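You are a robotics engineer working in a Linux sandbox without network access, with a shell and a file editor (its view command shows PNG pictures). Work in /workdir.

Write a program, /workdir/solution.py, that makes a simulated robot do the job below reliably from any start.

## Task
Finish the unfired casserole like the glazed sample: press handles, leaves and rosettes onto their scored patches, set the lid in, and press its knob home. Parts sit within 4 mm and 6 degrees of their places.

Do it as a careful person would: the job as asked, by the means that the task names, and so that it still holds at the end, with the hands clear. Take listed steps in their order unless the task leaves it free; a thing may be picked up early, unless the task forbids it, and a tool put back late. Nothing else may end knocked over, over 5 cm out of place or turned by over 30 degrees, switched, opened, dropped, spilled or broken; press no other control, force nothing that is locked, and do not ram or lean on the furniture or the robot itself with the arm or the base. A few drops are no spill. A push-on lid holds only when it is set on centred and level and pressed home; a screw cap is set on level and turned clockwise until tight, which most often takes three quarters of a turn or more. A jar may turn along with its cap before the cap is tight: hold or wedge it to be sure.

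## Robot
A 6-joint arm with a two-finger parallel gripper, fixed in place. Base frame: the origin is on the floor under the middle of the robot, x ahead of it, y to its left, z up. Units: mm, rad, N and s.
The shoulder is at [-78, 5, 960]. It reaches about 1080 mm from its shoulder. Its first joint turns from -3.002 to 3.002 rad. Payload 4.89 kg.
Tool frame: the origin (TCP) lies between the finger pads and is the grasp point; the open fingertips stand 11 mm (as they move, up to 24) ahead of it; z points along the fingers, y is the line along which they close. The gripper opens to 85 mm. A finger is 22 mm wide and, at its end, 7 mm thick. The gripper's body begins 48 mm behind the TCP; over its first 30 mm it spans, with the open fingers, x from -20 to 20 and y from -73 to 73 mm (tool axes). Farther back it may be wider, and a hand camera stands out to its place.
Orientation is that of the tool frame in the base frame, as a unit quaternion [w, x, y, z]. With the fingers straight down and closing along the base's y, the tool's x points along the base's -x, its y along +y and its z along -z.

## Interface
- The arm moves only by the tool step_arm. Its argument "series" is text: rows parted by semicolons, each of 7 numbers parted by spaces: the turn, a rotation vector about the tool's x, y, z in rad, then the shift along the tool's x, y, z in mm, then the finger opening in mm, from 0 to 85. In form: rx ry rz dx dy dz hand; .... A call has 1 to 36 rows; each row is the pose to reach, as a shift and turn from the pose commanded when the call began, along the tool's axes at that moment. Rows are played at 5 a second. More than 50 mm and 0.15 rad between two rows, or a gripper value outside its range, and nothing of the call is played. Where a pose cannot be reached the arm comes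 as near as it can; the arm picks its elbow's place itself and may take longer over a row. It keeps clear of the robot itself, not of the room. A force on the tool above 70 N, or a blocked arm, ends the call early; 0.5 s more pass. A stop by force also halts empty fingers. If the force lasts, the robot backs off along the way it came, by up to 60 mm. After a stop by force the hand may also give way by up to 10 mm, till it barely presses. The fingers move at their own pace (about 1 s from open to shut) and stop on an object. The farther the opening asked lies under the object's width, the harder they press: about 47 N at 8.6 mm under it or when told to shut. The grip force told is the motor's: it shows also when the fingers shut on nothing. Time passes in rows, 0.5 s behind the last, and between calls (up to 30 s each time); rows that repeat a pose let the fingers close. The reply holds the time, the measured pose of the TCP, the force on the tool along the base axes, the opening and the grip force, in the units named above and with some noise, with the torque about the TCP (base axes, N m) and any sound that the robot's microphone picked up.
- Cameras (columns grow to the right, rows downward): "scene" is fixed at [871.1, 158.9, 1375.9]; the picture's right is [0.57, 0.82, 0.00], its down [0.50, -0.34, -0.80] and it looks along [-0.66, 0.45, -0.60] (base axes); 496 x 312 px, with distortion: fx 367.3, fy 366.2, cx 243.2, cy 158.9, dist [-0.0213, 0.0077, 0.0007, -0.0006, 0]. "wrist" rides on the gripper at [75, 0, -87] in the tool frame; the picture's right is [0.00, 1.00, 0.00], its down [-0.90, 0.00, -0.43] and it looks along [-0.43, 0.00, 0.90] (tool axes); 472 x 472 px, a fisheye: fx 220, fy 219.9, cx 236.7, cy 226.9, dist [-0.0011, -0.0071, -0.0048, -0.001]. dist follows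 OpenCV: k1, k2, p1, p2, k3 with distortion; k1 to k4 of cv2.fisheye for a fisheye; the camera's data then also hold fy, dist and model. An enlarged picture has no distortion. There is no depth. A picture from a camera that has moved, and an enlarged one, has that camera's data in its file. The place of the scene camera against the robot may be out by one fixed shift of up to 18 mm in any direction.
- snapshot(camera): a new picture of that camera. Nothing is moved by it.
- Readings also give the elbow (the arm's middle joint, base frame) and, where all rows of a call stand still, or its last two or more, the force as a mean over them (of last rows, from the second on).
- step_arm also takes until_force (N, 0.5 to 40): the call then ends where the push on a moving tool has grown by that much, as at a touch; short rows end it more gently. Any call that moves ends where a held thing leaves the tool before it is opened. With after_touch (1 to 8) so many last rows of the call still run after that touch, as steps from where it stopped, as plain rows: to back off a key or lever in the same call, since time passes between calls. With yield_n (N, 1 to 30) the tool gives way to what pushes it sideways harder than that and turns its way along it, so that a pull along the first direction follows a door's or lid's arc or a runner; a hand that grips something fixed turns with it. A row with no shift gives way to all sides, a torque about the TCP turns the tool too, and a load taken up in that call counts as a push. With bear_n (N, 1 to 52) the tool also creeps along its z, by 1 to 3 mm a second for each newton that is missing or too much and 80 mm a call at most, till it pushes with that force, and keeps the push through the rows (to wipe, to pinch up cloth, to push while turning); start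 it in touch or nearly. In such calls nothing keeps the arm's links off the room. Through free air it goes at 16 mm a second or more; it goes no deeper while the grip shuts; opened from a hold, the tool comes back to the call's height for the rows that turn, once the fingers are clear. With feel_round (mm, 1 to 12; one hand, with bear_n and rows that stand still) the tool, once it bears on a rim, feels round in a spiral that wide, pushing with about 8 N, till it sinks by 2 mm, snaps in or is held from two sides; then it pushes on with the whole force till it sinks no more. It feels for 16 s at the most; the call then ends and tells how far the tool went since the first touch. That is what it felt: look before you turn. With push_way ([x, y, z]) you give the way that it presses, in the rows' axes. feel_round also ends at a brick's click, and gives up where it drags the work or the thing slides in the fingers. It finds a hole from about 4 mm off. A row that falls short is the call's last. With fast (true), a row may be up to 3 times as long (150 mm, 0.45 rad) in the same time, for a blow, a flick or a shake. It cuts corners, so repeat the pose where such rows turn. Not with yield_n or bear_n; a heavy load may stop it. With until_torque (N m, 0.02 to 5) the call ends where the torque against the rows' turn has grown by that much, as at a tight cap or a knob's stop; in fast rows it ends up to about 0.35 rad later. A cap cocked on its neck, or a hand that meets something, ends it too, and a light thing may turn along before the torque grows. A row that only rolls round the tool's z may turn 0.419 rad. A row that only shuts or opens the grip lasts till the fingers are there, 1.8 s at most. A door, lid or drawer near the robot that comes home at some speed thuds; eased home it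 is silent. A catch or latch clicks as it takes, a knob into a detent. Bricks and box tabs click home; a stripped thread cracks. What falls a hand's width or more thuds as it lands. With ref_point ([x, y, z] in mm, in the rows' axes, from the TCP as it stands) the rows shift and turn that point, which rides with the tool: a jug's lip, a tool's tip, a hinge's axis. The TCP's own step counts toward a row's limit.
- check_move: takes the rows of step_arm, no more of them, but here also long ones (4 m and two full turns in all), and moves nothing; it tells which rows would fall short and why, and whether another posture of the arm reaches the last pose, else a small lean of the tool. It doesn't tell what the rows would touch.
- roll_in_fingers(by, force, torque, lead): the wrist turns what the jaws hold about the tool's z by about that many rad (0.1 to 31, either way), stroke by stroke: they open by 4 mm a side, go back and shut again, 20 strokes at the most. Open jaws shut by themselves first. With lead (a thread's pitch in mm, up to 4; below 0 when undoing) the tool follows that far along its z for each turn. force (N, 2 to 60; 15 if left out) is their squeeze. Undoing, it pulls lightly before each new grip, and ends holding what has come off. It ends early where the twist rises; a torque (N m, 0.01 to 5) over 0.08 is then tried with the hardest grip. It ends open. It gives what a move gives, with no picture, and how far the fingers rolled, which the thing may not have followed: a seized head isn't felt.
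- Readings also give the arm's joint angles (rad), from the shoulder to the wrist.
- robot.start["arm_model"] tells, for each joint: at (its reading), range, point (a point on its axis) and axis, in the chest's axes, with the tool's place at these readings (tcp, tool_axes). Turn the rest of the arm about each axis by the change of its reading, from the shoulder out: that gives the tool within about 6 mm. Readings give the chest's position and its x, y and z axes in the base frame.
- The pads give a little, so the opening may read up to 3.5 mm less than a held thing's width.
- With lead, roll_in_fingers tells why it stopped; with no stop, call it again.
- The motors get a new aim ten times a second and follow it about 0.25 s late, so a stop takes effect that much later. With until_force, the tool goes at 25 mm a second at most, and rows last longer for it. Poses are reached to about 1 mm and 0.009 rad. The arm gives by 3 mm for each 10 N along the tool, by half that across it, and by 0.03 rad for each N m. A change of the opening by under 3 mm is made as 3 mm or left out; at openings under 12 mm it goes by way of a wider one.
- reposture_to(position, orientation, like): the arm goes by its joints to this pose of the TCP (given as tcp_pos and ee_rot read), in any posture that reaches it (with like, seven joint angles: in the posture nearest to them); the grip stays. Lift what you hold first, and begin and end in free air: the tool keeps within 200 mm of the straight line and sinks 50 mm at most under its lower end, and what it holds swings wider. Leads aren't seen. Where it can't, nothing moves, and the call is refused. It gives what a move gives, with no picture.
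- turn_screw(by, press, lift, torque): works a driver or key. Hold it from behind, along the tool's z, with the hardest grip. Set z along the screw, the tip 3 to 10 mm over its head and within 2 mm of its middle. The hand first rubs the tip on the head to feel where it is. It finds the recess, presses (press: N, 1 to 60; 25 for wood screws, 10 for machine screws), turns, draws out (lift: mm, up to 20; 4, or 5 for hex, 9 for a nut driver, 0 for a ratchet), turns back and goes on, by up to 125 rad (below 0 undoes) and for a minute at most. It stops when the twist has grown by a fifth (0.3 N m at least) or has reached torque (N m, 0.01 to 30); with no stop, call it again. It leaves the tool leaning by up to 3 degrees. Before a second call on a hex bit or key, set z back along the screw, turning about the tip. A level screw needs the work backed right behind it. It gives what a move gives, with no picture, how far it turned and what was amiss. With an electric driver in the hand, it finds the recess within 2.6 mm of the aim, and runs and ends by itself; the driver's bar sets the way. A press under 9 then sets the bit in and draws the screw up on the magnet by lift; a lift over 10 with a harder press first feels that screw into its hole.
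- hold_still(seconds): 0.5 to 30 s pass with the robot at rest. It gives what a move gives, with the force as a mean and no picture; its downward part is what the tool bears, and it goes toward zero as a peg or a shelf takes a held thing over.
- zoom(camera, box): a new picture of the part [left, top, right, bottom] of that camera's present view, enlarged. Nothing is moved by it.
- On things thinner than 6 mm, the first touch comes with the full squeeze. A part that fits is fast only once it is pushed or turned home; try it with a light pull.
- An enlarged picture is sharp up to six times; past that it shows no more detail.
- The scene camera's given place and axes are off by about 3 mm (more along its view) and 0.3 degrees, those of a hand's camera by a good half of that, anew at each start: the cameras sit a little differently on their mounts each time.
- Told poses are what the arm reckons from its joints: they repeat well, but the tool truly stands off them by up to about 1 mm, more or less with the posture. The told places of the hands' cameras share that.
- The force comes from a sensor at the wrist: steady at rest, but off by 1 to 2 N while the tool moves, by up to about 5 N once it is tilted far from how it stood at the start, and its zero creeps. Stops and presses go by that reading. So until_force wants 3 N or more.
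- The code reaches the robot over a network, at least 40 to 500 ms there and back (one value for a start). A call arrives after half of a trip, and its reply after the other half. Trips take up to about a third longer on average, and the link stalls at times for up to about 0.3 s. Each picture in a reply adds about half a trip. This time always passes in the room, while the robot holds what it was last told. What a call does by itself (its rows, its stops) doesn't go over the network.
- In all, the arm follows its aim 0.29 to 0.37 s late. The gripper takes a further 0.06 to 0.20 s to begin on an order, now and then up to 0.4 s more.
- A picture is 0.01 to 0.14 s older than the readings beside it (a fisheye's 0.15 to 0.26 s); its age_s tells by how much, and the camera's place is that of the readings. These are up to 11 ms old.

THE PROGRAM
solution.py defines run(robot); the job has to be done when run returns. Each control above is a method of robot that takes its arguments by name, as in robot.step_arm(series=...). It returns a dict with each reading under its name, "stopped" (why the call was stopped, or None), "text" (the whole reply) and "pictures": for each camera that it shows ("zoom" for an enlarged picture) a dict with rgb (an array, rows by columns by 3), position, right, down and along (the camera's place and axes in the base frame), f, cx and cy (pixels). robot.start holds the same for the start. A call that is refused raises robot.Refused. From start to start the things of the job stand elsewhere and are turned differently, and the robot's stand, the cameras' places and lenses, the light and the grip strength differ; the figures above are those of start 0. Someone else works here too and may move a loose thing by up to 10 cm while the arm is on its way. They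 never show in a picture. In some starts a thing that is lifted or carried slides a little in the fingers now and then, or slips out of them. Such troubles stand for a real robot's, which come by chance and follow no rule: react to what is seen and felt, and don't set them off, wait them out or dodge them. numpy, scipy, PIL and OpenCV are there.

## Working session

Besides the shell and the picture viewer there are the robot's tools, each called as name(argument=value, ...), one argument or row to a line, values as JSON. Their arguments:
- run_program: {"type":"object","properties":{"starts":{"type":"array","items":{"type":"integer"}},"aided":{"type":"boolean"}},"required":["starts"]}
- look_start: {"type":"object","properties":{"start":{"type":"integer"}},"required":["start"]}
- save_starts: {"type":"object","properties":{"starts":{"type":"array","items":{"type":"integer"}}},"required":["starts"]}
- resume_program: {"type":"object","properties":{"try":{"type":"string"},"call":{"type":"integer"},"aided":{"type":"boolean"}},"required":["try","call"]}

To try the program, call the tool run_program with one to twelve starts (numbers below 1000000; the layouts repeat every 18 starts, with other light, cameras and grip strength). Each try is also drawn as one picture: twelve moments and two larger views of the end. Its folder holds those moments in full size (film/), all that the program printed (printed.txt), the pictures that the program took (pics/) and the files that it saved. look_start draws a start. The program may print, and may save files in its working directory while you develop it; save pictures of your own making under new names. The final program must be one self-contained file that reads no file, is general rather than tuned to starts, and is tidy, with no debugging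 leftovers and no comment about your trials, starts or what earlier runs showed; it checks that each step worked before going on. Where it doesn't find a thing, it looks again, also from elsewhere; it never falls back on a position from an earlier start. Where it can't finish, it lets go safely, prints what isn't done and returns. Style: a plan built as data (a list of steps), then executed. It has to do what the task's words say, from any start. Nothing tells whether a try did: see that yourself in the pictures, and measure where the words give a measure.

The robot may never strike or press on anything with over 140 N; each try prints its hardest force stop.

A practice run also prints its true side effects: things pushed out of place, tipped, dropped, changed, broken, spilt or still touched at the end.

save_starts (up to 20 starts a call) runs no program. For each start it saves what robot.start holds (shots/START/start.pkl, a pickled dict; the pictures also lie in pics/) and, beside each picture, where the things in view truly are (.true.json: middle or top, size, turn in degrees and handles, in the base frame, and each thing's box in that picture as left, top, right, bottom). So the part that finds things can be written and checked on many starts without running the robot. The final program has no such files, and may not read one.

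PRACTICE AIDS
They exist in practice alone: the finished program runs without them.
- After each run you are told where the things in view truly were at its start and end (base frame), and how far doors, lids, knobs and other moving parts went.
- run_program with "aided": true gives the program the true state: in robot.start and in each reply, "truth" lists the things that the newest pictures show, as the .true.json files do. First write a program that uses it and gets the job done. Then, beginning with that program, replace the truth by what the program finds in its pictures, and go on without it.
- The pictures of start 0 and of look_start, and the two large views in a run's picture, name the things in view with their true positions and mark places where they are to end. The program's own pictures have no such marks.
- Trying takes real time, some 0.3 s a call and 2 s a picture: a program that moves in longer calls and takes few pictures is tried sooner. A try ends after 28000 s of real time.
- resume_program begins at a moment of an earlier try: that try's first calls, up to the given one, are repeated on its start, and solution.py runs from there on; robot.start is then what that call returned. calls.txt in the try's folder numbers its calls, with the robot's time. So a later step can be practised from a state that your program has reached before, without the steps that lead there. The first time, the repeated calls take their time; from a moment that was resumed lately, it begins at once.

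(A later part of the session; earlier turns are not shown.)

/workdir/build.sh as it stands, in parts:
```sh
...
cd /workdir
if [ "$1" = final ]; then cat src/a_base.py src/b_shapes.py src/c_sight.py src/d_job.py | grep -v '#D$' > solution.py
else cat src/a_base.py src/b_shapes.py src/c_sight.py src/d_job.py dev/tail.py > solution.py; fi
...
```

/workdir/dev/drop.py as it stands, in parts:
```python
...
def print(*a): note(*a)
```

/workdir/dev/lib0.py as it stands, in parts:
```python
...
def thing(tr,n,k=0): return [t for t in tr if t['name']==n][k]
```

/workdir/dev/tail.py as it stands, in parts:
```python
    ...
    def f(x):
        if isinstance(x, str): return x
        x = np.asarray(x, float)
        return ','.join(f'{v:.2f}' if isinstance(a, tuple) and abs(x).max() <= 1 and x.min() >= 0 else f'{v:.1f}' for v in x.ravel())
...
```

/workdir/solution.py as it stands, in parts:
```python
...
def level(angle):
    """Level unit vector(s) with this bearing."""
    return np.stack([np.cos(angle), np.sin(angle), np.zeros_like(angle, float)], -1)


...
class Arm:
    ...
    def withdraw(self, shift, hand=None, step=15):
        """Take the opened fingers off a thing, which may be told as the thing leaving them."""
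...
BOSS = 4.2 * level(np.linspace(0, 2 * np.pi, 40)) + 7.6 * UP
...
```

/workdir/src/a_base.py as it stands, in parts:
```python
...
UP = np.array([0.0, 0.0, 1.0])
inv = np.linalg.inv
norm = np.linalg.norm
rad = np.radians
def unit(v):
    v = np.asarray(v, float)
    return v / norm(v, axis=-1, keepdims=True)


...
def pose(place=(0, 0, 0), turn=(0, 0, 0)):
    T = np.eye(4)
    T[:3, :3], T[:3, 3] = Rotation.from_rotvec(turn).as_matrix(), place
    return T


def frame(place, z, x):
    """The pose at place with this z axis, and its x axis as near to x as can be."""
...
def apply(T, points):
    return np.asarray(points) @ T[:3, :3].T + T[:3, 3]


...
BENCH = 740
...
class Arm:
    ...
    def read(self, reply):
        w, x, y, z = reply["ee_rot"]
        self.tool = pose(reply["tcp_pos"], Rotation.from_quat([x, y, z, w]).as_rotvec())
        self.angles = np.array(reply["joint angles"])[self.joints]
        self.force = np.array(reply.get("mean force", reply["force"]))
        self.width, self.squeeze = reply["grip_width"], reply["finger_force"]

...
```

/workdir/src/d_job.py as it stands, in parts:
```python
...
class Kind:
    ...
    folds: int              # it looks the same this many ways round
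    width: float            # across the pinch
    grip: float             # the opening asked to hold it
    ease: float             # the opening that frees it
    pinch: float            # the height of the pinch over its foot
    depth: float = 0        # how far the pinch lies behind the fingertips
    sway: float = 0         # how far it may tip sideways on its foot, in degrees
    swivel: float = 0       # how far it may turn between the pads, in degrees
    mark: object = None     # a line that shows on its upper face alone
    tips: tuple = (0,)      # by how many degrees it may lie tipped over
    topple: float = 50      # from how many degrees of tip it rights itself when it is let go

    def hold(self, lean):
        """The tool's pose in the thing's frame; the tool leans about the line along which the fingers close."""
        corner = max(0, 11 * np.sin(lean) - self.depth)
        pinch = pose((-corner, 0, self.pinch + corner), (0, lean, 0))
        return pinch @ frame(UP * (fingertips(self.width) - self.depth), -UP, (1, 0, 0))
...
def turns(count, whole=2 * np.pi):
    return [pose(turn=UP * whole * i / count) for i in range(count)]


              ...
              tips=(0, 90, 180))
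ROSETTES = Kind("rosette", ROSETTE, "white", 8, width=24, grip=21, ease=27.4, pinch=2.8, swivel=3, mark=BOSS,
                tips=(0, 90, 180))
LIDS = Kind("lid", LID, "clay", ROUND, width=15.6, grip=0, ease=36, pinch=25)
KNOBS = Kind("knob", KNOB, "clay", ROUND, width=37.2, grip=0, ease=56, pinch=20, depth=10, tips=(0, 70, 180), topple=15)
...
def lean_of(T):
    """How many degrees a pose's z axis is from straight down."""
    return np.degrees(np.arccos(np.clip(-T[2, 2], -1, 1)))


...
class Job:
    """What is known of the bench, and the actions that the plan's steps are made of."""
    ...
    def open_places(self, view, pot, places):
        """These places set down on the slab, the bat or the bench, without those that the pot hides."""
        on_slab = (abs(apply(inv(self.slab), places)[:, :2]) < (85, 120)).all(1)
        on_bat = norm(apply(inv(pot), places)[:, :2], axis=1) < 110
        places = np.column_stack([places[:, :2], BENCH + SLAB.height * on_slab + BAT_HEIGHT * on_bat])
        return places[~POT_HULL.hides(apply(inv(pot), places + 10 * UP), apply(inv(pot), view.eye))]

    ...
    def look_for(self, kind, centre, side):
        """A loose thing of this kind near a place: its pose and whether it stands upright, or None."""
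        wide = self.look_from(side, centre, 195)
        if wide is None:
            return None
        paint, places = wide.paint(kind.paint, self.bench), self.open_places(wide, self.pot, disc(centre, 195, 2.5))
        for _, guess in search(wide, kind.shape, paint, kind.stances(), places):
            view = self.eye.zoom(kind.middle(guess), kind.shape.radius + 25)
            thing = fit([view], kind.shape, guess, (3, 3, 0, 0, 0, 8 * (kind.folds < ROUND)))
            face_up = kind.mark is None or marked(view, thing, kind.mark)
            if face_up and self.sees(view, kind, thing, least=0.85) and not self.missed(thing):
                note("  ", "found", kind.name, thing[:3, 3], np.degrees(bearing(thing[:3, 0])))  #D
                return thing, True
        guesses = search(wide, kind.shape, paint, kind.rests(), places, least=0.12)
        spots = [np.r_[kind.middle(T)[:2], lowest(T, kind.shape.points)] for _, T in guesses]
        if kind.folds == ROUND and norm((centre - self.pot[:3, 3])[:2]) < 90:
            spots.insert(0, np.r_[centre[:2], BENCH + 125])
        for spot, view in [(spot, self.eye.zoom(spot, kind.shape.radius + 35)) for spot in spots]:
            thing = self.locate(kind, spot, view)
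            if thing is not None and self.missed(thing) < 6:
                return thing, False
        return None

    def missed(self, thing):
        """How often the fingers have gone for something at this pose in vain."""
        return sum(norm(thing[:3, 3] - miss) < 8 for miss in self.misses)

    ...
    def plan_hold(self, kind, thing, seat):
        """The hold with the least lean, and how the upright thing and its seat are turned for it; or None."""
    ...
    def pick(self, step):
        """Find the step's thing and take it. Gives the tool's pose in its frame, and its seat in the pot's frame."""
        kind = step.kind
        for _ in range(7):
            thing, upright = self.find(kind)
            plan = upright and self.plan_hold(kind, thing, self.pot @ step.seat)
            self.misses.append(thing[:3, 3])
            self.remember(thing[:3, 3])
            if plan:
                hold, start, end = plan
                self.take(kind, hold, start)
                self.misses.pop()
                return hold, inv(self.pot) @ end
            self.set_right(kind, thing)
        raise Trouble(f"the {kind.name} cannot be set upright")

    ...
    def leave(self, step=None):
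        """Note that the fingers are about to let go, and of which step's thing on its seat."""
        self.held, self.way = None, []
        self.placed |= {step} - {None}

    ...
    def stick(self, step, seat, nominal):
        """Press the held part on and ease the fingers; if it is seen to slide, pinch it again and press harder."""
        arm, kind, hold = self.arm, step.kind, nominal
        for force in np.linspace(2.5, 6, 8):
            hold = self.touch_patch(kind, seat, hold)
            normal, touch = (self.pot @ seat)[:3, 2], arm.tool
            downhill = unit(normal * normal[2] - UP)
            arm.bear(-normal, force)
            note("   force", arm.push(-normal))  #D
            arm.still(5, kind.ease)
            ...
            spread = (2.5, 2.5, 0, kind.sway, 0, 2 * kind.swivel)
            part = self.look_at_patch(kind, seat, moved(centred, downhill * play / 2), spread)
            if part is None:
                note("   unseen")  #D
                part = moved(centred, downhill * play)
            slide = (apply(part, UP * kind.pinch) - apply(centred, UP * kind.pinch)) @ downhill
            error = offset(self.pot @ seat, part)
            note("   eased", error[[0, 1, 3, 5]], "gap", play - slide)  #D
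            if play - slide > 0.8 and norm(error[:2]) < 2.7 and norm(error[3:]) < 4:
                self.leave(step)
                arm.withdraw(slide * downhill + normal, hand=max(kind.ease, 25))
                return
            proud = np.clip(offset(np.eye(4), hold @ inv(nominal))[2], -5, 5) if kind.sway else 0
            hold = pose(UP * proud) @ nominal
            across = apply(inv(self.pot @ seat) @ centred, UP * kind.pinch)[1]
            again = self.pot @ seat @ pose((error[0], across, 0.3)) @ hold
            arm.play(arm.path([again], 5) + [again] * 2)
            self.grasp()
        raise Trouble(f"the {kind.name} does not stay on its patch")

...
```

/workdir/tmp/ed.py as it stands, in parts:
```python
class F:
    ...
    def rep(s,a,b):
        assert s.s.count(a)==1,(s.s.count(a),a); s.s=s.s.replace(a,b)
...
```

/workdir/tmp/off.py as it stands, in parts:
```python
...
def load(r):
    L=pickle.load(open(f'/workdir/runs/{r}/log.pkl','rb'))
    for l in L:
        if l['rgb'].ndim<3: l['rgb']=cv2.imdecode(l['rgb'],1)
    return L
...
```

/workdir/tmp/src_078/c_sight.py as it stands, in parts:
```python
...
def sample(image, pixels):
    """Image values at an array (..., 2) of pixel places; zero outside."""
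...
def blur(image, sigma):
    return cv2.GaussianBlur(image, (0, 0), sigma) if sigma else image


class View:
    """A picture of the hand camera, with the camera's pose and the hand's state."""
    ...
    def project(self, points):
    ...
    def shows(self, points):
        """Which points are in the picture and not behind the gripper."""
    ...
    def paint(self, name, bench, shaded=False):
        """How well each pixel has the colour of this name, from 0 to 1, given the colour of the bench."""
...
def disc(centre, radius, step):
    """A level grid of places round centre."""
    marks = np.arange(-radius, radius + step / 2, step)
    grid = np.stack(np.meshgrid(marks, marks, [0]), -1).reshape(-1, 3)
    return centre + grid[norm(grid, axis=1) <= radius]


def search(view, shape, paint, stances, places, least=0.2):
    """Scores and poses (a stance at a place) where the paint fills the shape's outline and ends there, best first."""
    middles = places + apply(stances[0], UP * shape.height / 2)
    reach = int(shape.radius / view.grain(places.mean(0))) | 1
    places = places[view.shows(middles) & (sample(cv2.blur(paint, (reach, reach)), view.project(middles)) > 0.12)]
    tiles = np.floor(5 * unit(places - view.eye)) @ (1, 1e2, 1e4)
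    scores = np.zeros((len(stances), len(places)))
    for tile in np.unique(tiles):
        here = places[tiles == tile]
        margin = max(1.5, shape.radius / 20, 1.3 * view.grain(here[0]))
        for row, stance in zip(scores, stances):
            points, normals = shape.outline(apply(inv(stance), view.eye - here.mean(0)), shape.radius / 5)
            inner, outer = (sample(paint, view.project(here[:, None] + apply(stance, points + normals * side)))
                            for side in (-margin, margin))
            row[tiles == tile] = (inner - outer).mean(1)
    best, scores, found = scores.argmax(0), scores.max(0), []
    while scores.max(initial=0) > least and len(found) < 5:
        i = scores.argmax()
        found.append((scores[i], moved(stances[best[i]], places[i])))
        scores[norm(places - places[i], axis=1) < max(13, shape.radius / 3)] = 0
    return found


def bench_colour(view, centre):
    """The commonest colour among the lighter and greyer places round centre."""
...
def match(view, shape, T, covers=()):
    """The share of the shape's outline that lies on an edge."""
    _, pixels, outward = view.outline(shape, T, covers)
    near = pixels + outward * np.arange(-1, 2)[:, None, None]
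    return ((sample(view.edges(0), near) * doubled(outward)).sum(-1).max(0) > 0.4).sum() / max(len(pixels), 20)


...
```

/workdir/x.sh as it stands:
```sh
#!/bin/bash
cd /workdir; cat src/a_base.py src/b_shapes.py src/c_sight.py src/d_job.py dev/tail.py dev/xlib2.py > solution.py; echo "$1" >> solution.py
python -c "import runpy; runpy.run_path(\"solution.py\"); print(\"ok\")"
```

```bash
cd /workdir && cat > tmp/ros.py <<'E'
import sys,pickle,glob,re
exec(open('/workdir/src/a_base.py').read())
np.set_printoptions(precision=1,suppress=True,linewidth=200)
SEAT = frame((87.3, 0, 93.3), (np.sin(rad(46)), 0, np.cos(rad(46))), (0, 1, 0))
rows=[]
for d in sorted(sum((glob.glob(f'runs/{r}_*') for r in sys.argv[1].split(',')),[])):
    L=pickle.load(open(d+'/log.pkl','rb')); kind=None; n=0
    for l in open(d+'/notes.txt'):
        m=re.match(r'(handle|leaf|rosette) at',l)
        if m: kind=m[1]; n=0
        if 'proud' in l: proud=float(l.split('proud')[1].split()[0])
        if 'eased' in l and kind==sys.argv[2]:
            i=int(re.search(r'#(\d+)',l)[1]); a,b=L[i-2],L[i]
            pa,pb=a['fits'][0][1],b['fits'][0][1]; Pa,Pb=a['fits'][1][1],b['fits'][1][1]
            nrm=pa[:3,2]; dh=unit(nrm*nrm[2]-UP)
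            p=apply(inv(Pa),pa[:3,3]); up=-(np.hypot(*p[:2])-87.3)*np.cos(rad(46))+(p[2]-93.3)*np.sin(rad(46))
            rows.append((up,proud,float(l.split('gap')[1].split()[0]),b['w'],(b['tool']-a['tool'])[:3,3]@dh,(b['tool']-a['tool'])[:3,3]@nrm,(pb-pa)[:3,3]@dh))
R=np.array(sorted(rows))
print('uphill proud gap w tool_dh tool_n part_dh')
for c in np.array_split(R,8): print(len(c),c.mean(0),'max tool_dh',c[:,4].max().round(1))
print(R[-8:])
E
python tmp/ros.py 078,079,087 rosette; python tmp/ros.py 078,079,087 leaf
```

```text
uphill proud gap w tool_dh tool_n part_dh
10 [-0.6  0.   1.9 27.6 -0.1  0.8 -0.1] max tool_dh 0.8
10 [-0.2  0.2  1.6 27.5  0.2  0.7  0.5] max tool_dh 0.9
10 [-0.   0.7  2.1 27.6  0.3  1.1 -0. ] max tool_dh 1.0
9 [ 0.1  0.7  2.2 27.5  0.2  0.9 -0.2] max tool_dh 1.0
9 [ 0.2  0.6  1.8 27.6  0.   0.9  0.1] max tool_dh 1.1
9 [ 0.4  0.1  2.4 27.6  0.4  1.  -0.2] max tool_dh 0.7
9 [ 0.5  0.8  1.6 27.5  0.5  0.7  0.6] max tool_dh 0.9
9 [ 0.9  1.   1.5 27.5  0.5  0.9  0.8] max tool_dh 1.4
[[ 0.7  0.8  0.2 27.5  0.7  1.6  2.3]
 [ 0.7  0.5  2.7 27.5  0.7  0.3 -0.2]
 [ 0.8  1.1  1.9 27.5  0.   0.7 -0.1]
 [ 1.   1.4  3.2 27.3  1.4  0.4  0. ]
 [ 1.   0.7  0.2 27.7  0.9  0.3  2.7]
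 [ 1.1  1.6  0.3 27.6  0.8  0.7  2.3]
 [ 1.2  1.4  2.4 27.6  0.4  1.4 -0.2]
 [ 1.2  1.8  0.5 27.6 -0.3  1.2  1. ]]
uphill proud gap w tool_dh tool_n part_dh
11 [-0.8  0.2  1.5 22.  -0.   0.4  1. ] max tool_dh 0.8
11 [-0.3  0.2  2.2 21.9 -0.2  0.8  0.2] max tool_dh 0.6
11 [-0.   1.   1.7 22.  -0.2  0.7  0.7] max tool_dh 0.4
10 [ 0.1  0.7  2.2 22.  -0.1  0.6  0.3] max tool_dh 0.4
10 [ 0.2  0.5  2.2 22.  -0.1  0.6  0.4] max tool_dh 0.5
10 [ 0.4  1.   2.  22.  -0.2  0.6  0.3] max tool_dh 0.3
10 [ 0.5  0.5  1.7 22.  -0.1  0.8  0.7] max tool_dh 0.3
10 [ 0.8  1.1  1.8 22.   0.1  0.5  0.9] max tool_dh 0.5
[[ 0.7  0.4  2.7 22.   0.5  0.5  0.4]
 [ 0.7  0.2  2.  22.1 -0.3  1.3  0.4]
 [ 0.8  2.1  2.8 22.   0.4  0.4  0.1]
 [ 0.8  1.2  2.7 21.9  0.3  0.5  0.2]
 [ 0.8  0.4  0.2 22.1  0.1  0.2  2.6]
 [ 0.8  1.3  2.8 22.   0.2  0.1  0.1]
 [ 0.9 -0.   2.6 21.9  0.   0.  -0.1]
 [ 1.5  1.3  0.3 22.   0.5  0.7  2.8]]
```

```bash
cd /workdir && cat tmp/ed.py; sed -n 1,8p runs/087_start61/notes.txt; grep -n "lid" runs/087_start61/notes.txt | head; cat > tmp/sv.py <<'E'
import sys,pickle,glob,re
src=''.join(open(f'/workdir/src/{f}.py').read() for f in ('a_base','b_shapes','c_sight','d_job'))
src='\n'.join(l for l in src.split('\n') if not l.endswith('#D'))
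if sys.argv[2]=='1': src=src.replace("places[view.shows(middles) & (sample(cv2.blur(paint, (reach, reach)), view.project(middles)) > 0.12)]","places[sample(cv2.blur(paint, (reach, reach)), view.project(middles)) > 0.12]")
import types; M=types.ModuleType('M'); sys.modules['M']=M; exec(src,M.__dict__); globals().update({k:v for k,v in M.__dict__.items() if not k.startswith('__')})
def one(d):
    L=pickle.load(open(d+'/log.pkl','rb')); l=L[0]; txt=open(d+'/notes.txt').read()
    view=View(dict(l,rgb=cv2.imdecode(l['rgb'],1)),l['tool'],l['w'],l['mount'])
    centre=view.eye*(1,1,0)+UP*BENCH
    m=re.search(r'^pot ([-\d.]+),([-\d.]+)',txt,re.M); pot=pose((float(m[1]),float(m[2]),BENCH))
    j=Job.__new__(Job); j.slab=l['fits'][0][1]; bench=bench_colour(view,centre); clay=view.paint('clay',bench)
    places=j.open_places(view,pot,disc(pot[:3,3],420,3)); out=[d[5:]]
    for kind in (LIDS,KNOBS):
        m=re.search(r'(found|lying) '+kind.name+r' ([-\d.]+),([-\d.]+)',txt); t=np.array([float(m[2]),float(m[3])])
        out+= [kind.name]+[f'{s:.2f}/{norm(T[:2,3]-t):.0f}' for s,T in search(view,kind.shape,clay,turns(1),places)[:2]]
    return ' '.join(out)
from multiprocessing import Pool
with Pool(4) as p:
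    for r in p.map(one,sorted(sum((glob.glob(f'runs/{r}_*') for r in sys.argv[1].split(',')),[]))): print(r)
E
python tmp/sv.py 087 0; python tmp/sv.py 078,079,087 1
```

```text
class F:
    def __init__(s,p): s.p='/workdir/'+p; s.s=open(s.p).read()
    def __enter__(s): return s
    def __exit__(s,t,*a):
        if t is None: open(s.p,'w').write(s.s)
    def rep(s,a,b):
        assert s.s.count(a)==1,(s.s.count(a),a); s.s=s.s.replace(a,b)
    def cut(s,a,b,new):
        i=s.s.index(a); j=s.s.index(b,i); s.s=s.s[:i]+new+s.s[j:]
survey 0.91,0.22,0.64,0.39 #1 c3
   lid 524.7,1009.7 #1 c3
   knob 140.7,727.7 8.7,880.7 #1 c3
pot 316.1,676.5 -134.7 mount -1.6,-3.0,1.7 0.91,0.88,0.95 #5 c12
   found handle 449.9,560.3,765.0 51.3 #7 c15
handle at 450.3,559.5,765.0 lean 0.00 11.2 19.1 #9 c20
   touch -0.6,-0.2,-0.2,0.4 proud 0.93 #12 c28
   force 4.1 #12 c30
2:   lid 524.7,1009.7 #1 c3
61:   locate lid 283.9,303.4,775.5 40.8 0.32 0.27,0.32,0.37 #132 c295
62:   locate lid 242.3,920.6,760.2 0.98 0.95 0.92,0.97,0.95 #142 c310
64:set the lid in: the fingers met something beside the lid #143 c315
67:   locate lid 244.1,920.8,758.6 0.48 0.96 0.98,0.97,0.93 #156 c335
70:   found lid 436.3,474.6,765.0 0.00 #159 c359
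71:lid at 436.2,474.0,765.0 lean 0.00 15.5 40.9 #161 c364
78:   lid 0.1,-0.4 #172 c389multiprocessing.pool.RemoteTraceback: 
"""
Traceback (most recent call last):
  File "/workdir/tmp/sv.py", line 11, in one
    j=Job.__new__(Job); j.slab=l['fits'][0][1]; bench=bench_colour(view,centre); clay=view.paint('clay',bench)
                               ~~~~~~~~~^^^
IndexError: list index out of range
"""

The above exception was the direct cause of the following exception:

Traceback (most recent call last):
  File "/workdir/tmp/sv.py", line 19, in <module>
    for r in p.map(one,sorted(sum((glob.glob(f'runs/{r}_*') for r in sys.argv[1].split(',')),[]))): print(r)
             ~~~~~^^^^^^^^^^^^^^^^^^^^^^^^^^^^^^^^^^^^^^^^^^^^^^^^^^^^^^^^^^^^^^^^^^^^^^^^^^^^^^^^
IndexError: list index out of range
multiprocessing.pool.RemoteTraceback: 
"""
Traceback (most recent call last):
  File "/workdir/tmp/sv.py", line 11, in one
    j=Job.__new__(Job); j.slab=l['fits'][0][1]; bench=bench_colour(view,centre); clay=view.paint('clay',bench)
                               ~~~~~~~~~^^^
IndexError: list index out of range
"""

The above exception was the direct cause of the following exception:

Traceback (most recent call last):
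  File "/workdir/tmp/sv.py", line 19, in <module>
    for r in p.map(one,sorted(sum((glob.glob(f'runs/{r}_*') for r in sys.argv[1].split(',')),[]))): print(r)
             ~~~~~^^^^^^^^^^^^^^^^^^^^^^^^^^^^^^^^^^^^^^^^^^^^^^^^^^^^^^^^^^^^^^^^^^^^^^^^^^^^^^^^
IndexError: list index out of range
```

```bash
cd /workdir && sed -i "s/l=L\[0\]/l=L[1]/" tmp/sv.py && python tmp/sv.py 087 0 2>&1 | tail -12; echo; python tmp/sv.py 078,079,087 1 2>&1 | tail -33; python tmp/sh.py 087_start61:1 1 900 raw
```

```text
087_start54 lid 0.83/3 0.31/292 knob 0.88/2 0.55/246
087_start55 lid 0.85/1 0.24/278 knob 0.92/3 0.58/368
087_start56 lid 0.86/2 0.25/398 knob 0.92/2 0.53/159
087_start57 lid 0.87/2 0.23/387 knob 0.90/2 0.49/413
087_start58 lid 0.84/3 0.26/354 knob 0.88/2 0.58/249
087_start59 lid 0.84/3 0.25/382 knob 0.89/4 0.50/436
087_start60 lid 0.79/2 0.29/566 knob 0.89/3 0.55/117
087_start61 lid 0.27/545 knob 0.92/4 0.55/201
087_start62 lid 0.78/3 0.29/388 knob 0.86/4 0.54/212
087_start63 lid 0.86/5 0.20/370 knob 0.86/2 0.50/405
087_start64 lid 0.88/3 0.25/292 knob 0.92/2 0.57/144
087_start65 lid 0.79/3 0.28/465 knob 0.81/1 0.49/258

078_start33 lid 0.88/3 0.36/515 knob 0.91/3 0.59/414
078_start34 lid 0.85/3 0.26/541 knob 0.91/4 0.57/255
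078_start35 lid 0.86/2 0.23/214 knob 0.95/2 0.51/219
078_start36 lid 0.86/1 0.24/287 knob 0.90/2 0.53/250
078_start37 lid 0.87/3 0.22/338 knob 0.88/3 0.50/158
078_start38 lid 0.82/4 0.27/409 knob 0.93/5 0.51/154
078_start39 lid 0.84/4 0.26/317 knob 0.91/3 0.56/413
078_start40 lid 0.77/5 0.25/513 knob 0.89/4 0.59/251
078_start41 lid 0.85/3 0.22/474 knob 0.90/1 0.54/436
079_start42 lid 0.80/4 0.29/342 knob 0.93/5 0.55/508
079_start43 lid 0.86/3 0.24/281 knob 0.91/2 0.56/200
079_start44 lid 0.69/3 0.28/305 knob 0.90/2 0.56/212
079_start45 lid 0.83/2 0.28/461 knob 0.84/2 0.56/410
079_start46 lid 0.84/2 0.24/614 knob 0.90/2 0.56/433
079_start47 lid 0.84/2 0.21/484 knob 0.85/2 0.54/257
079_start48 lid 0.85/4 0.29/302 knob 0.87/2 0.57/186
079_start49 lid 0.86/3 0.26/260 knob 0.92/3 0.56/264
079_start50 lid 0.80/2 0.28/273 knob 0.87/2 0.56/436
079_start51 lid 0.79/3 0.25/509 knob 0.88/3 0.48/433
079_start52 lid 0.84/3 0.24/524 knob 0.92/17 0.56/243
079_start53 lid 0.85/2 0.24/264 knob 0.50/2 0.43/405
087_start54 lid 0.83/3 0.27/280 knob 0.88/2 0.55/246
087_start55 lid 0.85/1 0.24/278 knob 0.92/3 0.58/368
087_start56 lid 0.86/2 0.25/398 knob 0.92/2 0.53/159
087_start57 lid 0.87/2 0.25/390 knob 0.90/2 0.49/413
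087_start58 lid 0.84/3 0.27/354 knob 0.88/2 0.58/249
087_start59 lid 0.84/3 0.25/382 knob 0.89/4 0.50/436
087_start60 lid 0.79/2 0.28/566 knob 0.89/3 0.55/117
087_start61 lid 0.70/487 0.27/545 knob 0.92/4 0.55/201
087_start62 lid 0.78/3 0.29/385 knob 0.86/4 0.54/212
087_start63 lid 0.86/5 0.20/370 knob 0.86/2 0.52/402
087_start64 lid 0.87/3 0.25/292 knob 0.92/2 0.57/144
087_start65 lid 0.79/3 0.28/465 knob 0.81/1 0.49/258
```

```bash
cd /workdir && cp -r src tmp/src_087 && cat > tmp/e1.py <<'E'
from ed import F
with F('src/c_sight.py') as f:
    f.rep("""    places = places[view.shows(middles) & (sample(cv2.blur(paint, (reach, reach)), view.project(middles)) > 0.12)]
""","""    in_sight = view.shows(middles[:, None] + shape.radius / 2 * level(rad([0, 120, 240]))).any(1)
    places = places[in_sight & (sample(cv2.blur(paint, (reach, reach)), view.project(middles)) > 0.12)]
""")
with F('src/d_job.py') as f:
    f.rep("""    mark: object = None ""","""    low: float = 0          # how far down its patch it is set, to keep the upper finger off the pot's neck
    mark: object = None """)
    f.rep("""ease=27.4, pinch=2.8, swivel=3, mark=BOSS,
                tips=(0, 90, 180))""","""ease=27.4, pinch=2.8, swivel=3, low=0.7,
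                mark=BOSS, tips=(0, 90, 180))""")
    f.rep("""self.plan_hold(kind, thing, self.pot @ step.seat)""","""self.plan_hold(kind, thing, self.pot @ step.seat @ pose((0, -kind.low, 0)))""")
    f.rep("""            if play - slide > 0.8 and norm(error[:2]) < 2.7 and norm(error[3:]) < 4:
                self.leave(step)
                arm.withdraw(slide * downhill + normal, hand=max(kind.ease, 25))
""","""            if 0.4 - play < slide < play - 0.8 and norm(error[:2]) < 2.7 and norm(error[3:]) < 4:
                self.leave(step)
                arm.withdraw(max(slide, 0) * downhill + normal, hand=max(kind.ease, 25))
""")
    f.rep('''"""Press the held part on and ease the fingers; if it is seen to slide, pinch it again and press harder."""''',
          '''"""Press the held part on and ease the fingers; unless it stays clear of both, pinch it and press harder."""''')
    f.rep("""                return thing, False
        return None
""","""                upright = kind.mark is None and lean_of(thing) > 176 and not self.missed(thing)
                return frame(thing[:3, 3], UP, thing[:3, 0]) if upright else thing, upright
        return None
""")
E
cd tmp && python e1.py && cd .. && ./build.sh final && awk 'length>120' solution.py; ./build.sh dev
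```

```text
1424 solution.py
1491 solution.py
```

run_program(
  starts=[66,67,68,69,70,71,72,73,74,75,76,77],
)

```text
start 66: the program ran to its end; ended at 619 s after 343 calls; force stops 0; side effects: none; picture: runs/093_start66/film.png
truly, at the start (base frame, mm): loop handle middle [497.0, 464.0, 780.0], turned 44.0 degrees; loop handle middle [552.0, 407.0, 780.0], turned 44.0 degrees; clay leaf middle [439.0, 409.0, 769.0], turned -46.0 degrees; clay leaf middle [495.0, 351.0, 769.0], turned -46.0 degrees; clay rosette middle [382.0, 353.0, 769.0], turned -46.0 degrees; clay rosette middle [437.0, 296.0, 769.0], turned -46.0 degrees; knobless lid middle [277.0, 818.0, 757.0], turned 151.0 degrees; clay knob middle [201.0, 676.0, 754.0], turned -179.0 degrees; unfired casserole middle [350.0, 569.0, 803.0], turned -45.0 degrees; slate slab middle [467.0, 380.0, 752.0], turned -46.0 degrees; glazed sample middle [491.0, 880.0, 929.0], turned -45.0 degrees
truly, at the end (base frame, mm): loop handle middle [277.0, 637.0, 844.0], turned 45.0 degrees; loop handle middle [417.0, 500.0, 844.0], turned 45.0 degrees; clay leaf middle [258.0, 583.0, 836.0], turned -99.0 degrees; clay leaf middle [360.0, 480.0, 836.0], turned 9.0 degrees; clay rosette middle [305.0, 488.0, 835.0], turned 62.0 degrees; clay rosette middle [267.0, 526.0, 836.0], turned 27.0 degrees; knobless lid middle [347.0, 568.0, 873.0], turned 136.0 degrees; clay knob middle [347.0, 568.0, 893.0], turned 167.0 degrees; unfired casserole middle [347.0, 569.0, 803.0], turned -45.0 degrees; slate slab middle [467.0, 380.0, 752.0], turned -46.0 degrees; glazed sample middle [491.0, 880.0, 929.0], turned -45.0 degrees
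truly, parts that move: brown carton left top flap turns from 90 (shut) to 0 (open) degrees: 0 at the start, 0 to 0 on the way, 0 at the end; brown carton left wall turns from 90 (shut) to 0 (open) degrees: 2 at the start, 2 to 2 on the way, 2 at the end; brown carton left bottom flap turns from 90 (shut) to 0 (open) degrees: 0 at the start, 0 to 0 on the way, 0 at the end
press on the second handle: the handle is not where it was #21 c50
The casserole is finished. #141 c343

start 67: the program ran to its end; ended at 582 s after 307 calls; force stops 0; side effects: none; picture: runs/093_start67/film.png
truly, at the start (base frame, mm): loop handle middle [444.0, 605.0, 780.0], turned 45.0 degrees; loop handle middle [500.0, 548.0, 780.0], turned 45.0 degrees; clay leaf middle [387.0, 548.0, 769.0], turned -45.0 degrees; clay leaf middle [444.0, 491.0, 769.0], turned -45.0 degrees; clay rosette middle [331.0, 491.0, 769.0], turned -45.0 degrees; clay rosette middle [387.0, 435.0, 769.0], turned -45.0 degrees; knobless lid middle [164.0, 916.0, 757.0], turned 65.0 degrees; clay knob middle [57.0, 639.0, 754.0], turned -125.0 degrees
truly, at the end (base frame, mm): loop handle middle [173.0, 743.0, 843.0], turned 45.0 degrees; loop handle middle [312.0, 604.0, 843.0], turned 45.0 degrees; clay leaf middle [257.0, 584.0, 836.0], turned -170.0 degrees; clay leaf middle [152.0, 687.0, 836.0], turned -99.0 degrees; clay rosette middle [161.0, 631.0, 835.0], turned 28.0 degrees; clay rosette middle [199.0, 592.0, 835.0], turned 63.0 degrees; knobless lid middle [242.0, 673.0, 873.0], turned 50.0 degrees; clay knob middle [242.0, 673.0, 893.0], turned -139.0 degrees; unfired casserole middle [241.0, 673.0, 803.0], turned -45.0 degrees; slate slab middle [416.0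, 520.0, 752.0], turned -45.0 degrees; glazed sample middle [385.0, 986.0, 929.0], turned -45.0 degrees
The casserole is finished. #126 c307

start 68: the program ran to its end; ended at 608 s after 323 calls; force stops 0; side effects: none; picture: runs/093_start68/film.png
truly, at the start (base frame, mm): loop handle middle [507.0, 522.0, 780.0], turned 43.0 degrees; loop handle middle [561.0, 464.0, 780.0], turned 43.0 degrees; clay leaf middle [448.0, 467.0, 769.0], turned -47.0 degrees; clay leaf middle [503.0, 409.0, 769.0], turned -47.0 degrees; clay rosette middle [390.0, 412.0, 769.0], turned -47.0 degrees; clay rosette middle [445.0, 354.0, 769.0], turned -47.0 degrees; knobless lid middle [233.0, 861.0, 757.0], turned -110.0 degrees; clay knob middle [56.0, 659.0, 754.0], turned -39.0 degrees; white witness cone middle [-38.0, 768.0, 774.0], turned -45.0 degrees
truly, at the end (base frame, mm): loop handle middle [382.0, 537.0, 844.0], turned 45.0 degrees; loop handle middle [245.0, 675.0, 844.0], turned 44.0 degrees; clay leaf middle [327.0, 516.0, 836.0], turned -169.0 degrees; clay leaf middle [223.0, 619.0, 836.0], turned 81.0 degrees; clay rosette middle [232.0, 563.0, 835.0], turned 28.0 degrees; clay rosette middle [271.0, 524.0, 835.0], turned 62.0 degrees; knobless lid middle [312.0, 603.0, 873.0], turned -124.0 degrees; clay knob middle [312.0, 603.0, 893.0], turned -53.0 degrees; unfired casserole middle [313.0, 605.0, 803.0], turned -45.0 degrees; slate slab middle [476.0, 438.0, 752.0], turned -47.0 degrees; glazed sample middle [456.0, 916.0, 929.0], turned -45.0 degrees
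truly, parts that move: brown carton left top flap turns from 90 (shut) to 0 (open) degrees: 0 at the start, 0 to 0 on the way, 0 at the end; brown carton left wall turns from 90 (shut) to 0 (open) degrees: 2 at the start, 2 to 2 on the way, 2 at the end; brown carton front top flap turns from 90 (shut) to 0 (open) degrees: 0 at the start, 0 to 0 on the way, 0 at the end; brown carton left bottom flap turns from 90 (shut) to 0 (open) degrees: 0 at the start, 0 to 0 on the way, 0 at the end
press on the second leaf: the leaf is not where it was #48 c122
The casserole is finished. #134 c323

start 69: the program ran to its end; ended at 585 s after 307 calls; force stops 0; side effects: none; picture: runs/093_start69/film.png
truly, at the start (base frame, mm): loop handle middle [558.0, 583.0, 780.0], turned 46.0 degrees; loop handle middle [615.0, 527.0, 780.0], turned 46.0 degrees; clay leaf middle [502.0, 525.0, 769.0], turned -44.0 degrees; clay leaf middle [559.0, 470.0, 769.0], turned -44.0 degrees; clay rosette middle [446.0, 468.0, 769.0], turned -44.0 degrees; clay rosette middle [504.0, 412.0, 769.0], turned -44.0 degrees; knobless lid middle [162.0, 774.0, 757.0], turned 59.0 degrees; clay knob middle [311.0, 534.0, 754.0], turned -57.0 degrees
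truly, at the end (base frame, mm): loop handle middle [316.0, 744.0, 844.0], turned 45.0 degrees; loop handle middle [455.0, 606.0, 843.0], turned 46.0 degrees; clay leaf middle [398.0, 585.0, 836.0], turned -170.0 degrees; clay leaf middle [296.0, 688.0, 837.0], turned 82.0 degrees; clay rosette middle [343.0, 594.0, 835.0], turned 63.0 degrees; clay rosette middle [304.0, 633.0, 835.0], turned 28.0 degrees; knobless lid middle [383.0, 674.0, 873.0], turned 46.0 degrees; clay knob middle [383.0, 674.0, 893.0], turned -42.0 degrees; unfired casserole middle [384.0, 674.0, 803.0], turned -45.0 degrees; slate slab middle [531.0, 497.0, 752.0], turned -44.0 degrees; glazed sample middle [527.0, 986.0, 929.0], turned -45.0 degrees
truly, parts that move: brown carton left top flap turns from 90 (shut) to 0 (open) degrees: 0 at the start, 0 to 0 on the way, 0 at the end; brown carton left wall turns from 90 (shut) to 0 (open) degrees: 2 at the start, 2 to 2 on the way, 2 at the end; brown carton left bottom flap turns from 90 (shut) to 0 (open) degrees: 0 at the start, 0 to 0 on the way, 0 at the end; brown carton front bottom flap turns from 90 (shut) to 0 (open) degrees: 0 at the start, 0 to 0 on the way, 0 at the end
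set the lid in: the lid is not where it was #92 c223
The casserole is finished. #129 c307

start 70: the program ran to its end; ended at 680 s after 282 calls; force stops 0; side effects: none; picture: runs/093_start70/film.png
truly, at the start (base frame, mm): loop handle middle [410.0, 578.0, 780.0], turned 45.0 degrees; loop handle middle [467.0, 521.0, 780.0], turned 45.0 degrees; clay leaf middle [354.0, 521.0, 769.0], turned -45.0 degrees; clay leaf middle [410.0, 465.0, 769.0], turned -45.0 degrees; clay rosette middle [297.0, 465.0, 769.0], turned -45.0 degrees; clay rosette middle [353.0, 408.0, 769.0], turned -45.0 degrees; knobless lid middle [76.0, 831.0, 757.0], turned -4.0 degrees; clay knob middle [58.0, 649.0, 754.0], turned -123.0 degrees; slate slab middle [382.0, 493.0, 752.0], turned -45.0 degrees; unfired casserole middle [244.0, 675.0, 803.0], turned -45.0 degrees; red tape gun middle [562.0, 342.0, 769.0], turned 55.0 degrees
truly, at the end (base frame, mm): loop handle middle [311.0, 606.0, 844.0], turned 45.0 degrees; loop handle middle [172.0, 745.0, 843.0], turned 45.0 degrees; clay leaf middle [152.0, 688.0, 836.0], turned -99.0 degrees; clay leaf middle [257.0, 586.0, 836.0], turned -171.0 degrees; clay rosette middle [161.0, 633.0, 836.0], turned 27.0 degrees; clay rosette middle [202.0, 593.0, 836.0], turned 63.0 degrees; knobless lid middle [242.0, 676.0, 873.0], turned -20.0 degrees; clay knob middle [242.0, 676.0, 893.0], turned -138.0 degrees; unfired casserole middle [241.0, 675.0, 803.0], turned -45.0 degrees; slate slab middle [382.0, 493.0, 752.0], turned -45.0 degrees; glazed sample middle [385.0, 986.0, 929.0], turned -45.0 degrees
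truly, parts that move: brown carton left top flap turns from 90 (shut) to 0 (open) degrees: 0 at the start, 0 to 0 on the way, 0 at the end; brown carton left wall turns from 90 (shut) to 0 (open) degrees: 2 at the start, 2 to 2 on the way, 2 at the end; brown carton left bottom flap turns from 90 (shut) to 0 (open) degrees: 0 at the start, 0 to 0 on the way, 0 at the end
The casserole is finished. #118 c282

start 71: the program ran to its end; ended at 561 s after 291 calls; force stops 0; side effects: none; picture: runs/093_start71/film.png
truly, at the start (base frame, mm): loop handle middle [508.0, 531.0, 780.0], turned 48.0 degrees; loop handle middle [567.0, 477.0, 780.0], turned 48.0 degrees; clay leaf middle [454.0, 472.0, 769.0], turned -42.0 degrees; clay leaf middle [513.0, 418.0, 769.0], turned -42.0 degrees; clay rosette middle [400.0, 413.0, 769.0], turned -42.0 degrees; clay rosette middle [459.0, 359.0, 769.0], turned -42.0 degrees; knobless lid middle [253.0, 905.0, 757.0], turned 64.0 degrees; clay knob middle [187.0, 683.0, 754.0], turned -138.0 degrees; red tape gun middle [668.0, 306.0, 769.0], turned 55.0 degrees; slate slab middle [484.0, 445.0, 752.0], turned -42.0 degrees; brown carton left bottom flap middle [755.0, 69.0, 748.0], turned to 0.0 degrees (shut 90.0, open 0.0); brown carton left wall middle [810.0, 124.0, 748.0], turned to 2.0 degrees (shut 90.0, open 0.0); brown carton front bottom flap middle [770.0, 49.0, 742.0], turned to 0.0 degrees (shut 90.0, open 0.0)
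truly, at the end (base frame, mm): loop handle middle [418.0, 571.0, 843.0], turned 45.0 degrees; loop handle middle [279.0, 710.0, 843.0], turned 45.0 degrees; clay leaf middle [362.0, 551.0, 836.0], turned -171.0 degrees; clay leaf middle [258.0, 652.0, 836.0], turned 81.0 degrees; clay rosette middle [307.0, 559.0, 835.0], turned 64.0 degrees; clay rosette middle [267.0, 599.0, 836.0], turned 27.0 degrees; knobless lid middle [348.0, 641.0, 873.0], turned 49.0 degrees; clay knob middle [348.0, 641.0, 893.0], turned -93.0 degrees; unfired casserole middle [348.0, 640.0, 803.0], turned -45.0 degrees; slate slab middle [484.0, 445.0, 752.0], turned -42.0 degrees; glazed sample middle [491.0, 951.0, 929.0], turned -45.0 degrees
truly, parts that move: brown carton left bottom flap turns from 90 (shut) to 0 (open) degrees: 0 at the start, 0 to 0 on the way, 0 at the end; brown carton left wall turns from 90 (shut) to 0 (open) degrees: 2 at the start, 2 to 2 on the way, 2 at the end; brown carton front bottom flap turns from 90 (shut) to 0 (open) degrees: 0 at the start, 0 to 0 on the way, 0 at the end; brown carton left top flap turns from 90 (shut) to 0 (open) degrees: 0 at the start, 0 to 0 on the way, 0 at the end
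set the lid in: the lid is not where it was #87 c204
The casserole is finished. #124 c291

start 72: the program ran to its end; ended at 634 s after 277 calls; force stops 0; side effects: none; picture: runs/093_start72/film.png
truly, at the start (base frame, mm): loop handle middle [552.0, 565.0, 780.0], turned 46.0 degrees; loop handle middle [609.0, 509.0, 780.0], turned 46.0 degrees; clay leaf middle [496.0, 508.0, 769.0], turned -44.0 degrees; clay leaf middle [553.0, 452.0, 769.0], turned -44.0 degrees; clay rosette middle [440.0, 451.0, 769.0], turned -44.0 degrees; clay rosette middle [497.0, 395.0, 769.0], turned -44.0 degrees; knobless lid middle [312.0, 963.0, 757.0], turned -47.0 degrees; clay knob middle [166.0, 647.0, 754.0], turned -64.0 degrees; white witness cone middle [33.0, 839.0, 774.0], turned -45.0 degrees
truly, at the end (base frame, mm): loop handle middle [453.0, 608.0, 843.0], turned 46.0 degrees; loop handle middle [313.0, 746.0, 843.0], turned 45.0 degrees; clay leaf middle [293.0, 690.0, 836.0], turned -99.0 degrees; clay leaf middle [396.0, 587.0, 836.0], turned 9.0 degrees; clay rosette middle [340.0, 595.0, 835.0], turned 63.0 degrees; clay rosette middle [302.0, 634.0, 835.0], turned 28.0 degrees; knobless lid middle [382.0, 674.0, 873.0], turned -61.0 degrees; clay knob middle [382.0, 674.0, 893.0], turned -78.0 degrees; unfired casserole middle [382.0, 676.0, 803.0], turned -45.0 degrees; slate slab middle [525.0, 480.0, 752.0], turned -44.0 degrees; glazed sample middle [527.0, 986.0, 929.0], turned -45.0 degrees
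truly, parts that move: brown carton left top flap turns from 90 (shut) to 0 (open) degrees: 0 at the start, 0 to 0 on the way, 0 at the end; brown carton left wall turns from 90 (shut) to 0 (open) degrees: 2 at the start, 2 to 2 on the way, 2 at the end; brown carton front top flap turns from 90 (shut) to 0 (open) degrees: 0 at the start, 0 to 0 on the way, 0 at the end; brown carton left bottom flap turns from 90 (shut) to 0 (open) degrees: 0 at the start, 0 to 0 on the way, 0 at the end; brown carton front bottom flap turns from 90 (shut) to 0 (open) degrees: 0 at the start, 0 to 0 on the way, 0 at the end
The casserole is finished. #118 c277

start 73: the program ran to its end; ended at 786 s after 341 calls; force stops 0; side effects: none; picture: runs/093_start73/film.png
truly, at the start (base frame, mm): loop handle middle [456.0, 619.0, 780.0], turned 45.0 degrees; loop handle middle [513.0, 562.0, 780.0], turned 45.0 degrees; clay leaf middle [400.0, 562.0, 769.0], turned -45.0 degrees; clay leaf middle [456.0, 506.0, 769.0], turned -45.0 degrees; clay rosette middle [343.0, 506.0, 769.0], turned -45.0 degrees; clay rosette middle [400.0, 449.0, 769.0], turned -45.0 degrees; knobless lid middle [158.0, 972.0, 757.0], turned 125.0 degrees; clay knob middle [91.0, 802.0, 754.0], turned 90.0 degrees
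truly, at the end (base frame, mm): loop handle middle [205.0, 782.0, 844.0], turned 45.0 degrees; loop handle middle [344.0, 645.0, 843.0], turned 45.0 degrees; clay leaf middle [289.0, 625.0, 836.0], turned -171.0 degrees; clay leaf middle [185.0, 726.0, 836.0], turned -99.0 degrees; clay rosette middle [234.0, 633.0, 836.0], turned 64.0 degrees; clay rosette middle [194.0, 672.0, 836.0], turned 28.0 degrees; knobless lid middle [274.0, 713.0, 873.0], turned 108.0 degrees; clay knob middle [274.0, 713.0, 893.0], turned 68.0 degrees; unfired casserole middle [274.0, 714.0, 803.0], turned -45.0 degrees; slate slab middle [428.0, 534.0, 752.0], turned -45.0 degrees; glazed sample middle [421.0, 1022.0, 929.0], turned -45.0 degrees
truly, parts that move: brown carton left top flap turns from 90 (shut) to 0 (open) degrees: 0 at the start, 0 to 0 on the way, 0 at the end; brown carton left wall turns from 90 (shut) to 0 (open) degrees: 2 at the start, 2 to 2 on the way, 2 at the end; brown carton front top flap turns from 90 (shut) to 0 (open) degrees: 0 at the start, 0 to 0 on the way, 0 at the end; brown carton left bottom flap turns from 90 (shut) to 0 (open) degrees: 0 at the start, 0 to 0 on the way, 0 at the end; brown carton front bottom flap turns from 90 (shut) to 0 (open) degrees: 0 at the start, 0 to 0 on the way, 0 at the end
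press on the second handle: the handle is not where it was #19 c44
set the lid in: it slipped out of the fingers #104 c254
The casserole is finished. #141 c341

start 74: the program ran to its end; ended at 534 s after 275 calls; force stops 0; side effects: none; picture: runs/093_start74/film.png
truly, at the start (base frame, mm): loop handle middle [603.0, 555.0, 780.0], turned 45.0 degrees; loop handle middle [659.0, 499.0, 780.0], turned 45.0 degrees; clay leaf middle [546.0, 499.0, 769.0], turned -45.0 degrees; clay leaf middle [603.0, 442.0, 769.0], turned -45.0 degrees; clay rosette middle [490.0, 442.0, 769.0], turned -45.0 degrees; clay rosette middle [546.0, 386.0, 769.0], turned -45.0 degrees; knobless lid middle [229.0, 756.0, 757.0], turned -74.0 degrees; clay knob middle [130.0, 658.0, 754.0], turned 113.0 degrees; unfired casserole middle [385.0, 605.0, 803.0], turned -45.0 degrees; slate slab middle [575.0, 470.0, 752.0], turned -45.0 degrees; red tape gun middle [704.0, 271.0, 769.0], turned 55.0 degrees
truly, at the end (base frame, mm): loop handle middle [453.0, 536.0, 843.0], turned 45.0 degrees; loop handle middle [315.0, 675.0, 844.0], turned 45.0 degrees; clay leaf middle [398.0, 517.0, 836.0], turned -171.0 degrees; clay leaf middle [293.0, 617.0, 835.0], turned 82.0 degrees; clay rosette middle [342.0, 524.0, 836.0], turned -118.0 degrees; clay rosette middle [302.0, 564.0, 835.0], turned 28.0 degrees; knobless lid middle [383.0, 606.0, 873.0], turned -88.0 degrees; clay knob middle [383.0, 606.0, 893.0], turned 99.0 degrees; unfired casserole middle [384.0, 605.0, 803.0], turned -45.0 degrees; slate slab middle [575.0, 470.0, 752.0], turned -45.0 degrees; glazed sample middle [527.0, 916.0, 929.0], turned -45.0 degrees
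truly, parts that move: brown carton left top flap turns from 90 (shut) to 0 (open) degrees: 0 at the start, 0 to 0 on the way, 0 at the end; brown carton left wall turns from 90 (shut) to 0 (open) degrees: 2 at the start, 2 to 2 on the way, 2 at the end; brown carton front top flap turns from 90 (shut) to 0 (open) degrees: 0 at the start, 0 to 0 on the way, 0 at the end; brown carton left bottom flap turns from 90 (shut) to 0 (open) degrees: 0 at the start, 0 to 0 on the way, 0 at the end
The casserole is finished. #116 c275

start 75: the program ran to its end; ended at 577 s after 301 calls; force stops 0; side effects: none; picture: runs/093_start75/film.png
truly, at the start (base frame, mm): loop handle middle [491.0, 531.0, 780.0], turned 47.0 degrees; loop handle middle [549.0, 476.0, 780.0], turned 47.0 degrees; clay leaf middle [436.0, 473.0, 769.0], turned -43.0 degrees; clay leaf middle [494.0, 418.0, 769.0], turned -43.0 degrees; clay rosette middle [381.0, 414.0, 769.0], turned -43.0 degrees; clay rosette middle [439.0, 360.0, 769.0], turned -43.0 degrees; knobless lid middle [178.0, 781.0, 757.0], turned 127.0 degrees; clay knob middle [242.0, 463.0, 754.0], turned 2.0 degrees; unfired casserole middle [315.0, 605.0, 803.0], turned -45.0 degrees; slate slab middle [465.0, 445.0, 752.0], turned -43.0 degrees
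truly, at the end (base frame, mm): loop handle middle [383.0, 535.0, 844.0], turned 45.0 degrees; loop handle middle [244.0, 674.0, 843.0], turned 45.0 degrees; clay leaf middle [223.0, 617.0, 836.0], turned -99.0 degrees; clay leaf middle [327.0, 515.0, 836.0], turned 9.0 degrees; clay rosette middle [232.0, 562.0, 835.0], turned 27.0 degrees; clay rosette middle [271.0, 523.0, 836.0], turned 63.0 degrees; knobless lid middle [313.0, 604.0, 873.0], turned 110.0 degrees; clay knob middle [313.0, 604.0, 893.0], turned 17.0 degrees; unfired casserole middle [313.0, 604.0, 803.0], turned -45.0 degrees; slate slab middle [465.0, 445.0, 752.0], turned -43.0 degrees; glazed sample middle [456.0, 916.0, 929.0], turned -45.0 degrees
truly, parts that move: brown carton left top flap turns from 90 (shut) to 0 (open) degrees: 0 at the start, 0 to 0 on the way, 0 at the end; brown carton left wall turns from 90 (shut) to 0 (open) degrees: 2 at the start, 2 to 2 on the way, 2 at the end; brown carton left bottom flap turns from 90 (shut) to 0 (open) degrees: 0 at the start, 0 to 0 on the way, 0 at the end
set the lid in: it slipped out of the fingers #89 c213
The casserole is finished. #126 c301

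start 76: the program ran to its end; ended at 625 s after 340 calls; force stops 0; side effects: none; picture: runs/093_start76/film.png
truly, at the start (base frame, mm): loop handle middle [580.0, 536.0, 780.0], turned 41.0 degrees; loop handle middle [631.0, 475.0, 780.0], turned 41.0 degrees; clay leaf middle [519.0, 484.0, 769.0], turned -49.0 degrees; clay leaf middle [571.0, 423.0, 769.0], turned -49.0 degrees; clay rosette middle [458.0, 432.0, 769.0], turned -49.0 degrees; clay rosette middle [510.0, 371.0, 769.0], turned -49.0 degrees; knobless lid middle [273.0, 820.0, 757.0], turned -163.0 degrees; clay knob middle [195.0, 584.0, 754.0], turned -146.0 degrees; slate slab middle [545.0, 453.0, 752.0], turned -49.0 degrees; unfired casserole middle [385.0, 605.0, 803.0], turned -45.0 degrees; red tape gun middle [704.0, 271.0, 769.0], turned 55.0 degrees
truly, at the end (base frame, mm): loop handle middle [310.0, 675.0, 844.0], turned 45.0 degrees; loop handle middle [450.0, 537.0, 843.0], turned 46.0 degrees; clay leaf middle [291.0, 617.0, 836.0], turned -99.0 degrees; clay leaf middle [395.0, 518.0, 837.0], turned 10.0 degrees; clay rosette middle [340.0, 526.0, 836.0], turned -117.0 degrees; clay rosette middle [300.0, 564.0, 836.0], turned 28.0 degrees; knobless lid middle [381.0, 605.0, 873.0], turned -180.0 degrees; clay knob middle [381.0, 605.0, 893.0], turned -160.0 degrees; unfired casserole middle [380.0, 606.0, 803.0], turned -44.0 degrees; slate slab middle [545.0, 453.0, 752.0], turned -49.0 degrees; glazed sample middle [527.0, 916.0, 929.0], turned -45.0 degrees
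truly, parts that move: brown carton left top flap turns from 90 (shut) to 0 (open) degrees: 0 at the start, 0 to 0 on the way, 0 at the end; brown carton left wall turns from 90 (shut) to 0 (open) degrees: 2 at the start, 2 to 2 on the way, 2 at the end; brown carton left bottom flap turns from 90 (shut) to 0 (open) degrees: 0 at the start, 0 to 0 on the way, 0 at the end
The casserole is finished. #136 c340

start 77: the program ran to its end; ended at 617 s after 316 calls; force stops 0; side effects: none; picture: runs/093_start77/film.png
truly, at the start (base frame, mm): loop handle middle [559.0, 577.0, 780.0], turned 45.0 degrees; loop handle middle [615.0, 521.0, 780.0], turned 45.0 degrees; clay leaf middle [502.0, 521.0, 769.0], turned -45.0 degrees; clay leaf middle [558.0, 464.0, 769.0], turned -45.0 degrees; clay rosette middle [445.0, 465.0, 769.0], turned -45.0 degrees; clay rosette middle [502.0, 408.0, 769.0], turned -45.0 degrees; knobless lid middle [204.0, 827.0, 757.0], turned -85.0 degrees; clay knob middle [282.0, 475.0, 754.0], turned -115.0 degrees; unfired casserole middle [350.0, 640.0, 803.0], turned -45.0 degrees; white witness cone middle [-3.0, 803.0, 774.0], turned -45.0 degrees; pink witness cone middle [23.0, 829.0, 774.0], turned -45.0 degrees; yellow witness cone middle [48.0, 854.0, 774.0], turned -45.0 degrees; dark cone rack middle [21.0, 827.0, 748.0], turned 45.0 degrees; slate slab middle [530.0, 493.0, 752.0], turned -45.0 degrees
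truly, at the end (base frame, mm): loop handle middle [417.0, 572.0, 843.0], turned 45.0 degrees; loop handle middle [277.0, 710.0, 844.0], turned 45.0 degrees; clay leaf middle [257.0, 655.0, 836.0], turned -99.0 degrees; clay leaf middle [361.0, 552.0, 836.0], turned 9.0 degrees; clay rosette middle [266.0, 599.0, 835.0], turned 27.0 degrees; clay rosette middle [305.0, 560.0, 835.0], turned 62.0 degrees; knobless lid middle [347.0, 641.0, 873.0], turned -100.0 degrees; clay knob middle [347.0, 641.0, 893.0], turned -100.0 degrees; unfired casserole middle [347.0, 641.0, 803.0], turned -45.0 degrees; slate slab middle [530.0, 493.0, 752.0], turned -45.0 degrees; glazed sample middle [491.0, 951.0, 929.0], turned -45.0 degrees
truly, parts that move: brown carton left top flap turns from 90 (shut) to 0 (open) degrees: 0 at the start, 0 to 0 on the way, 0 at the end; brown carton left wall turns from 90 (shut) to 0 (open) degrees: 2 at the start, 2 to 2 on the way, 2 at the end; brown carton left bottom flap turns from 90 (shut) to 0 (open) degrees: 0 at the start, 0 to 0 on the way, 0 at the end; brown carton front top flap turns from 90 (shut) to 0 (open) degrees: 0 at the start, 0 to 0 on the way, 0 at the end
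The casserole is finished. #128 c316
```

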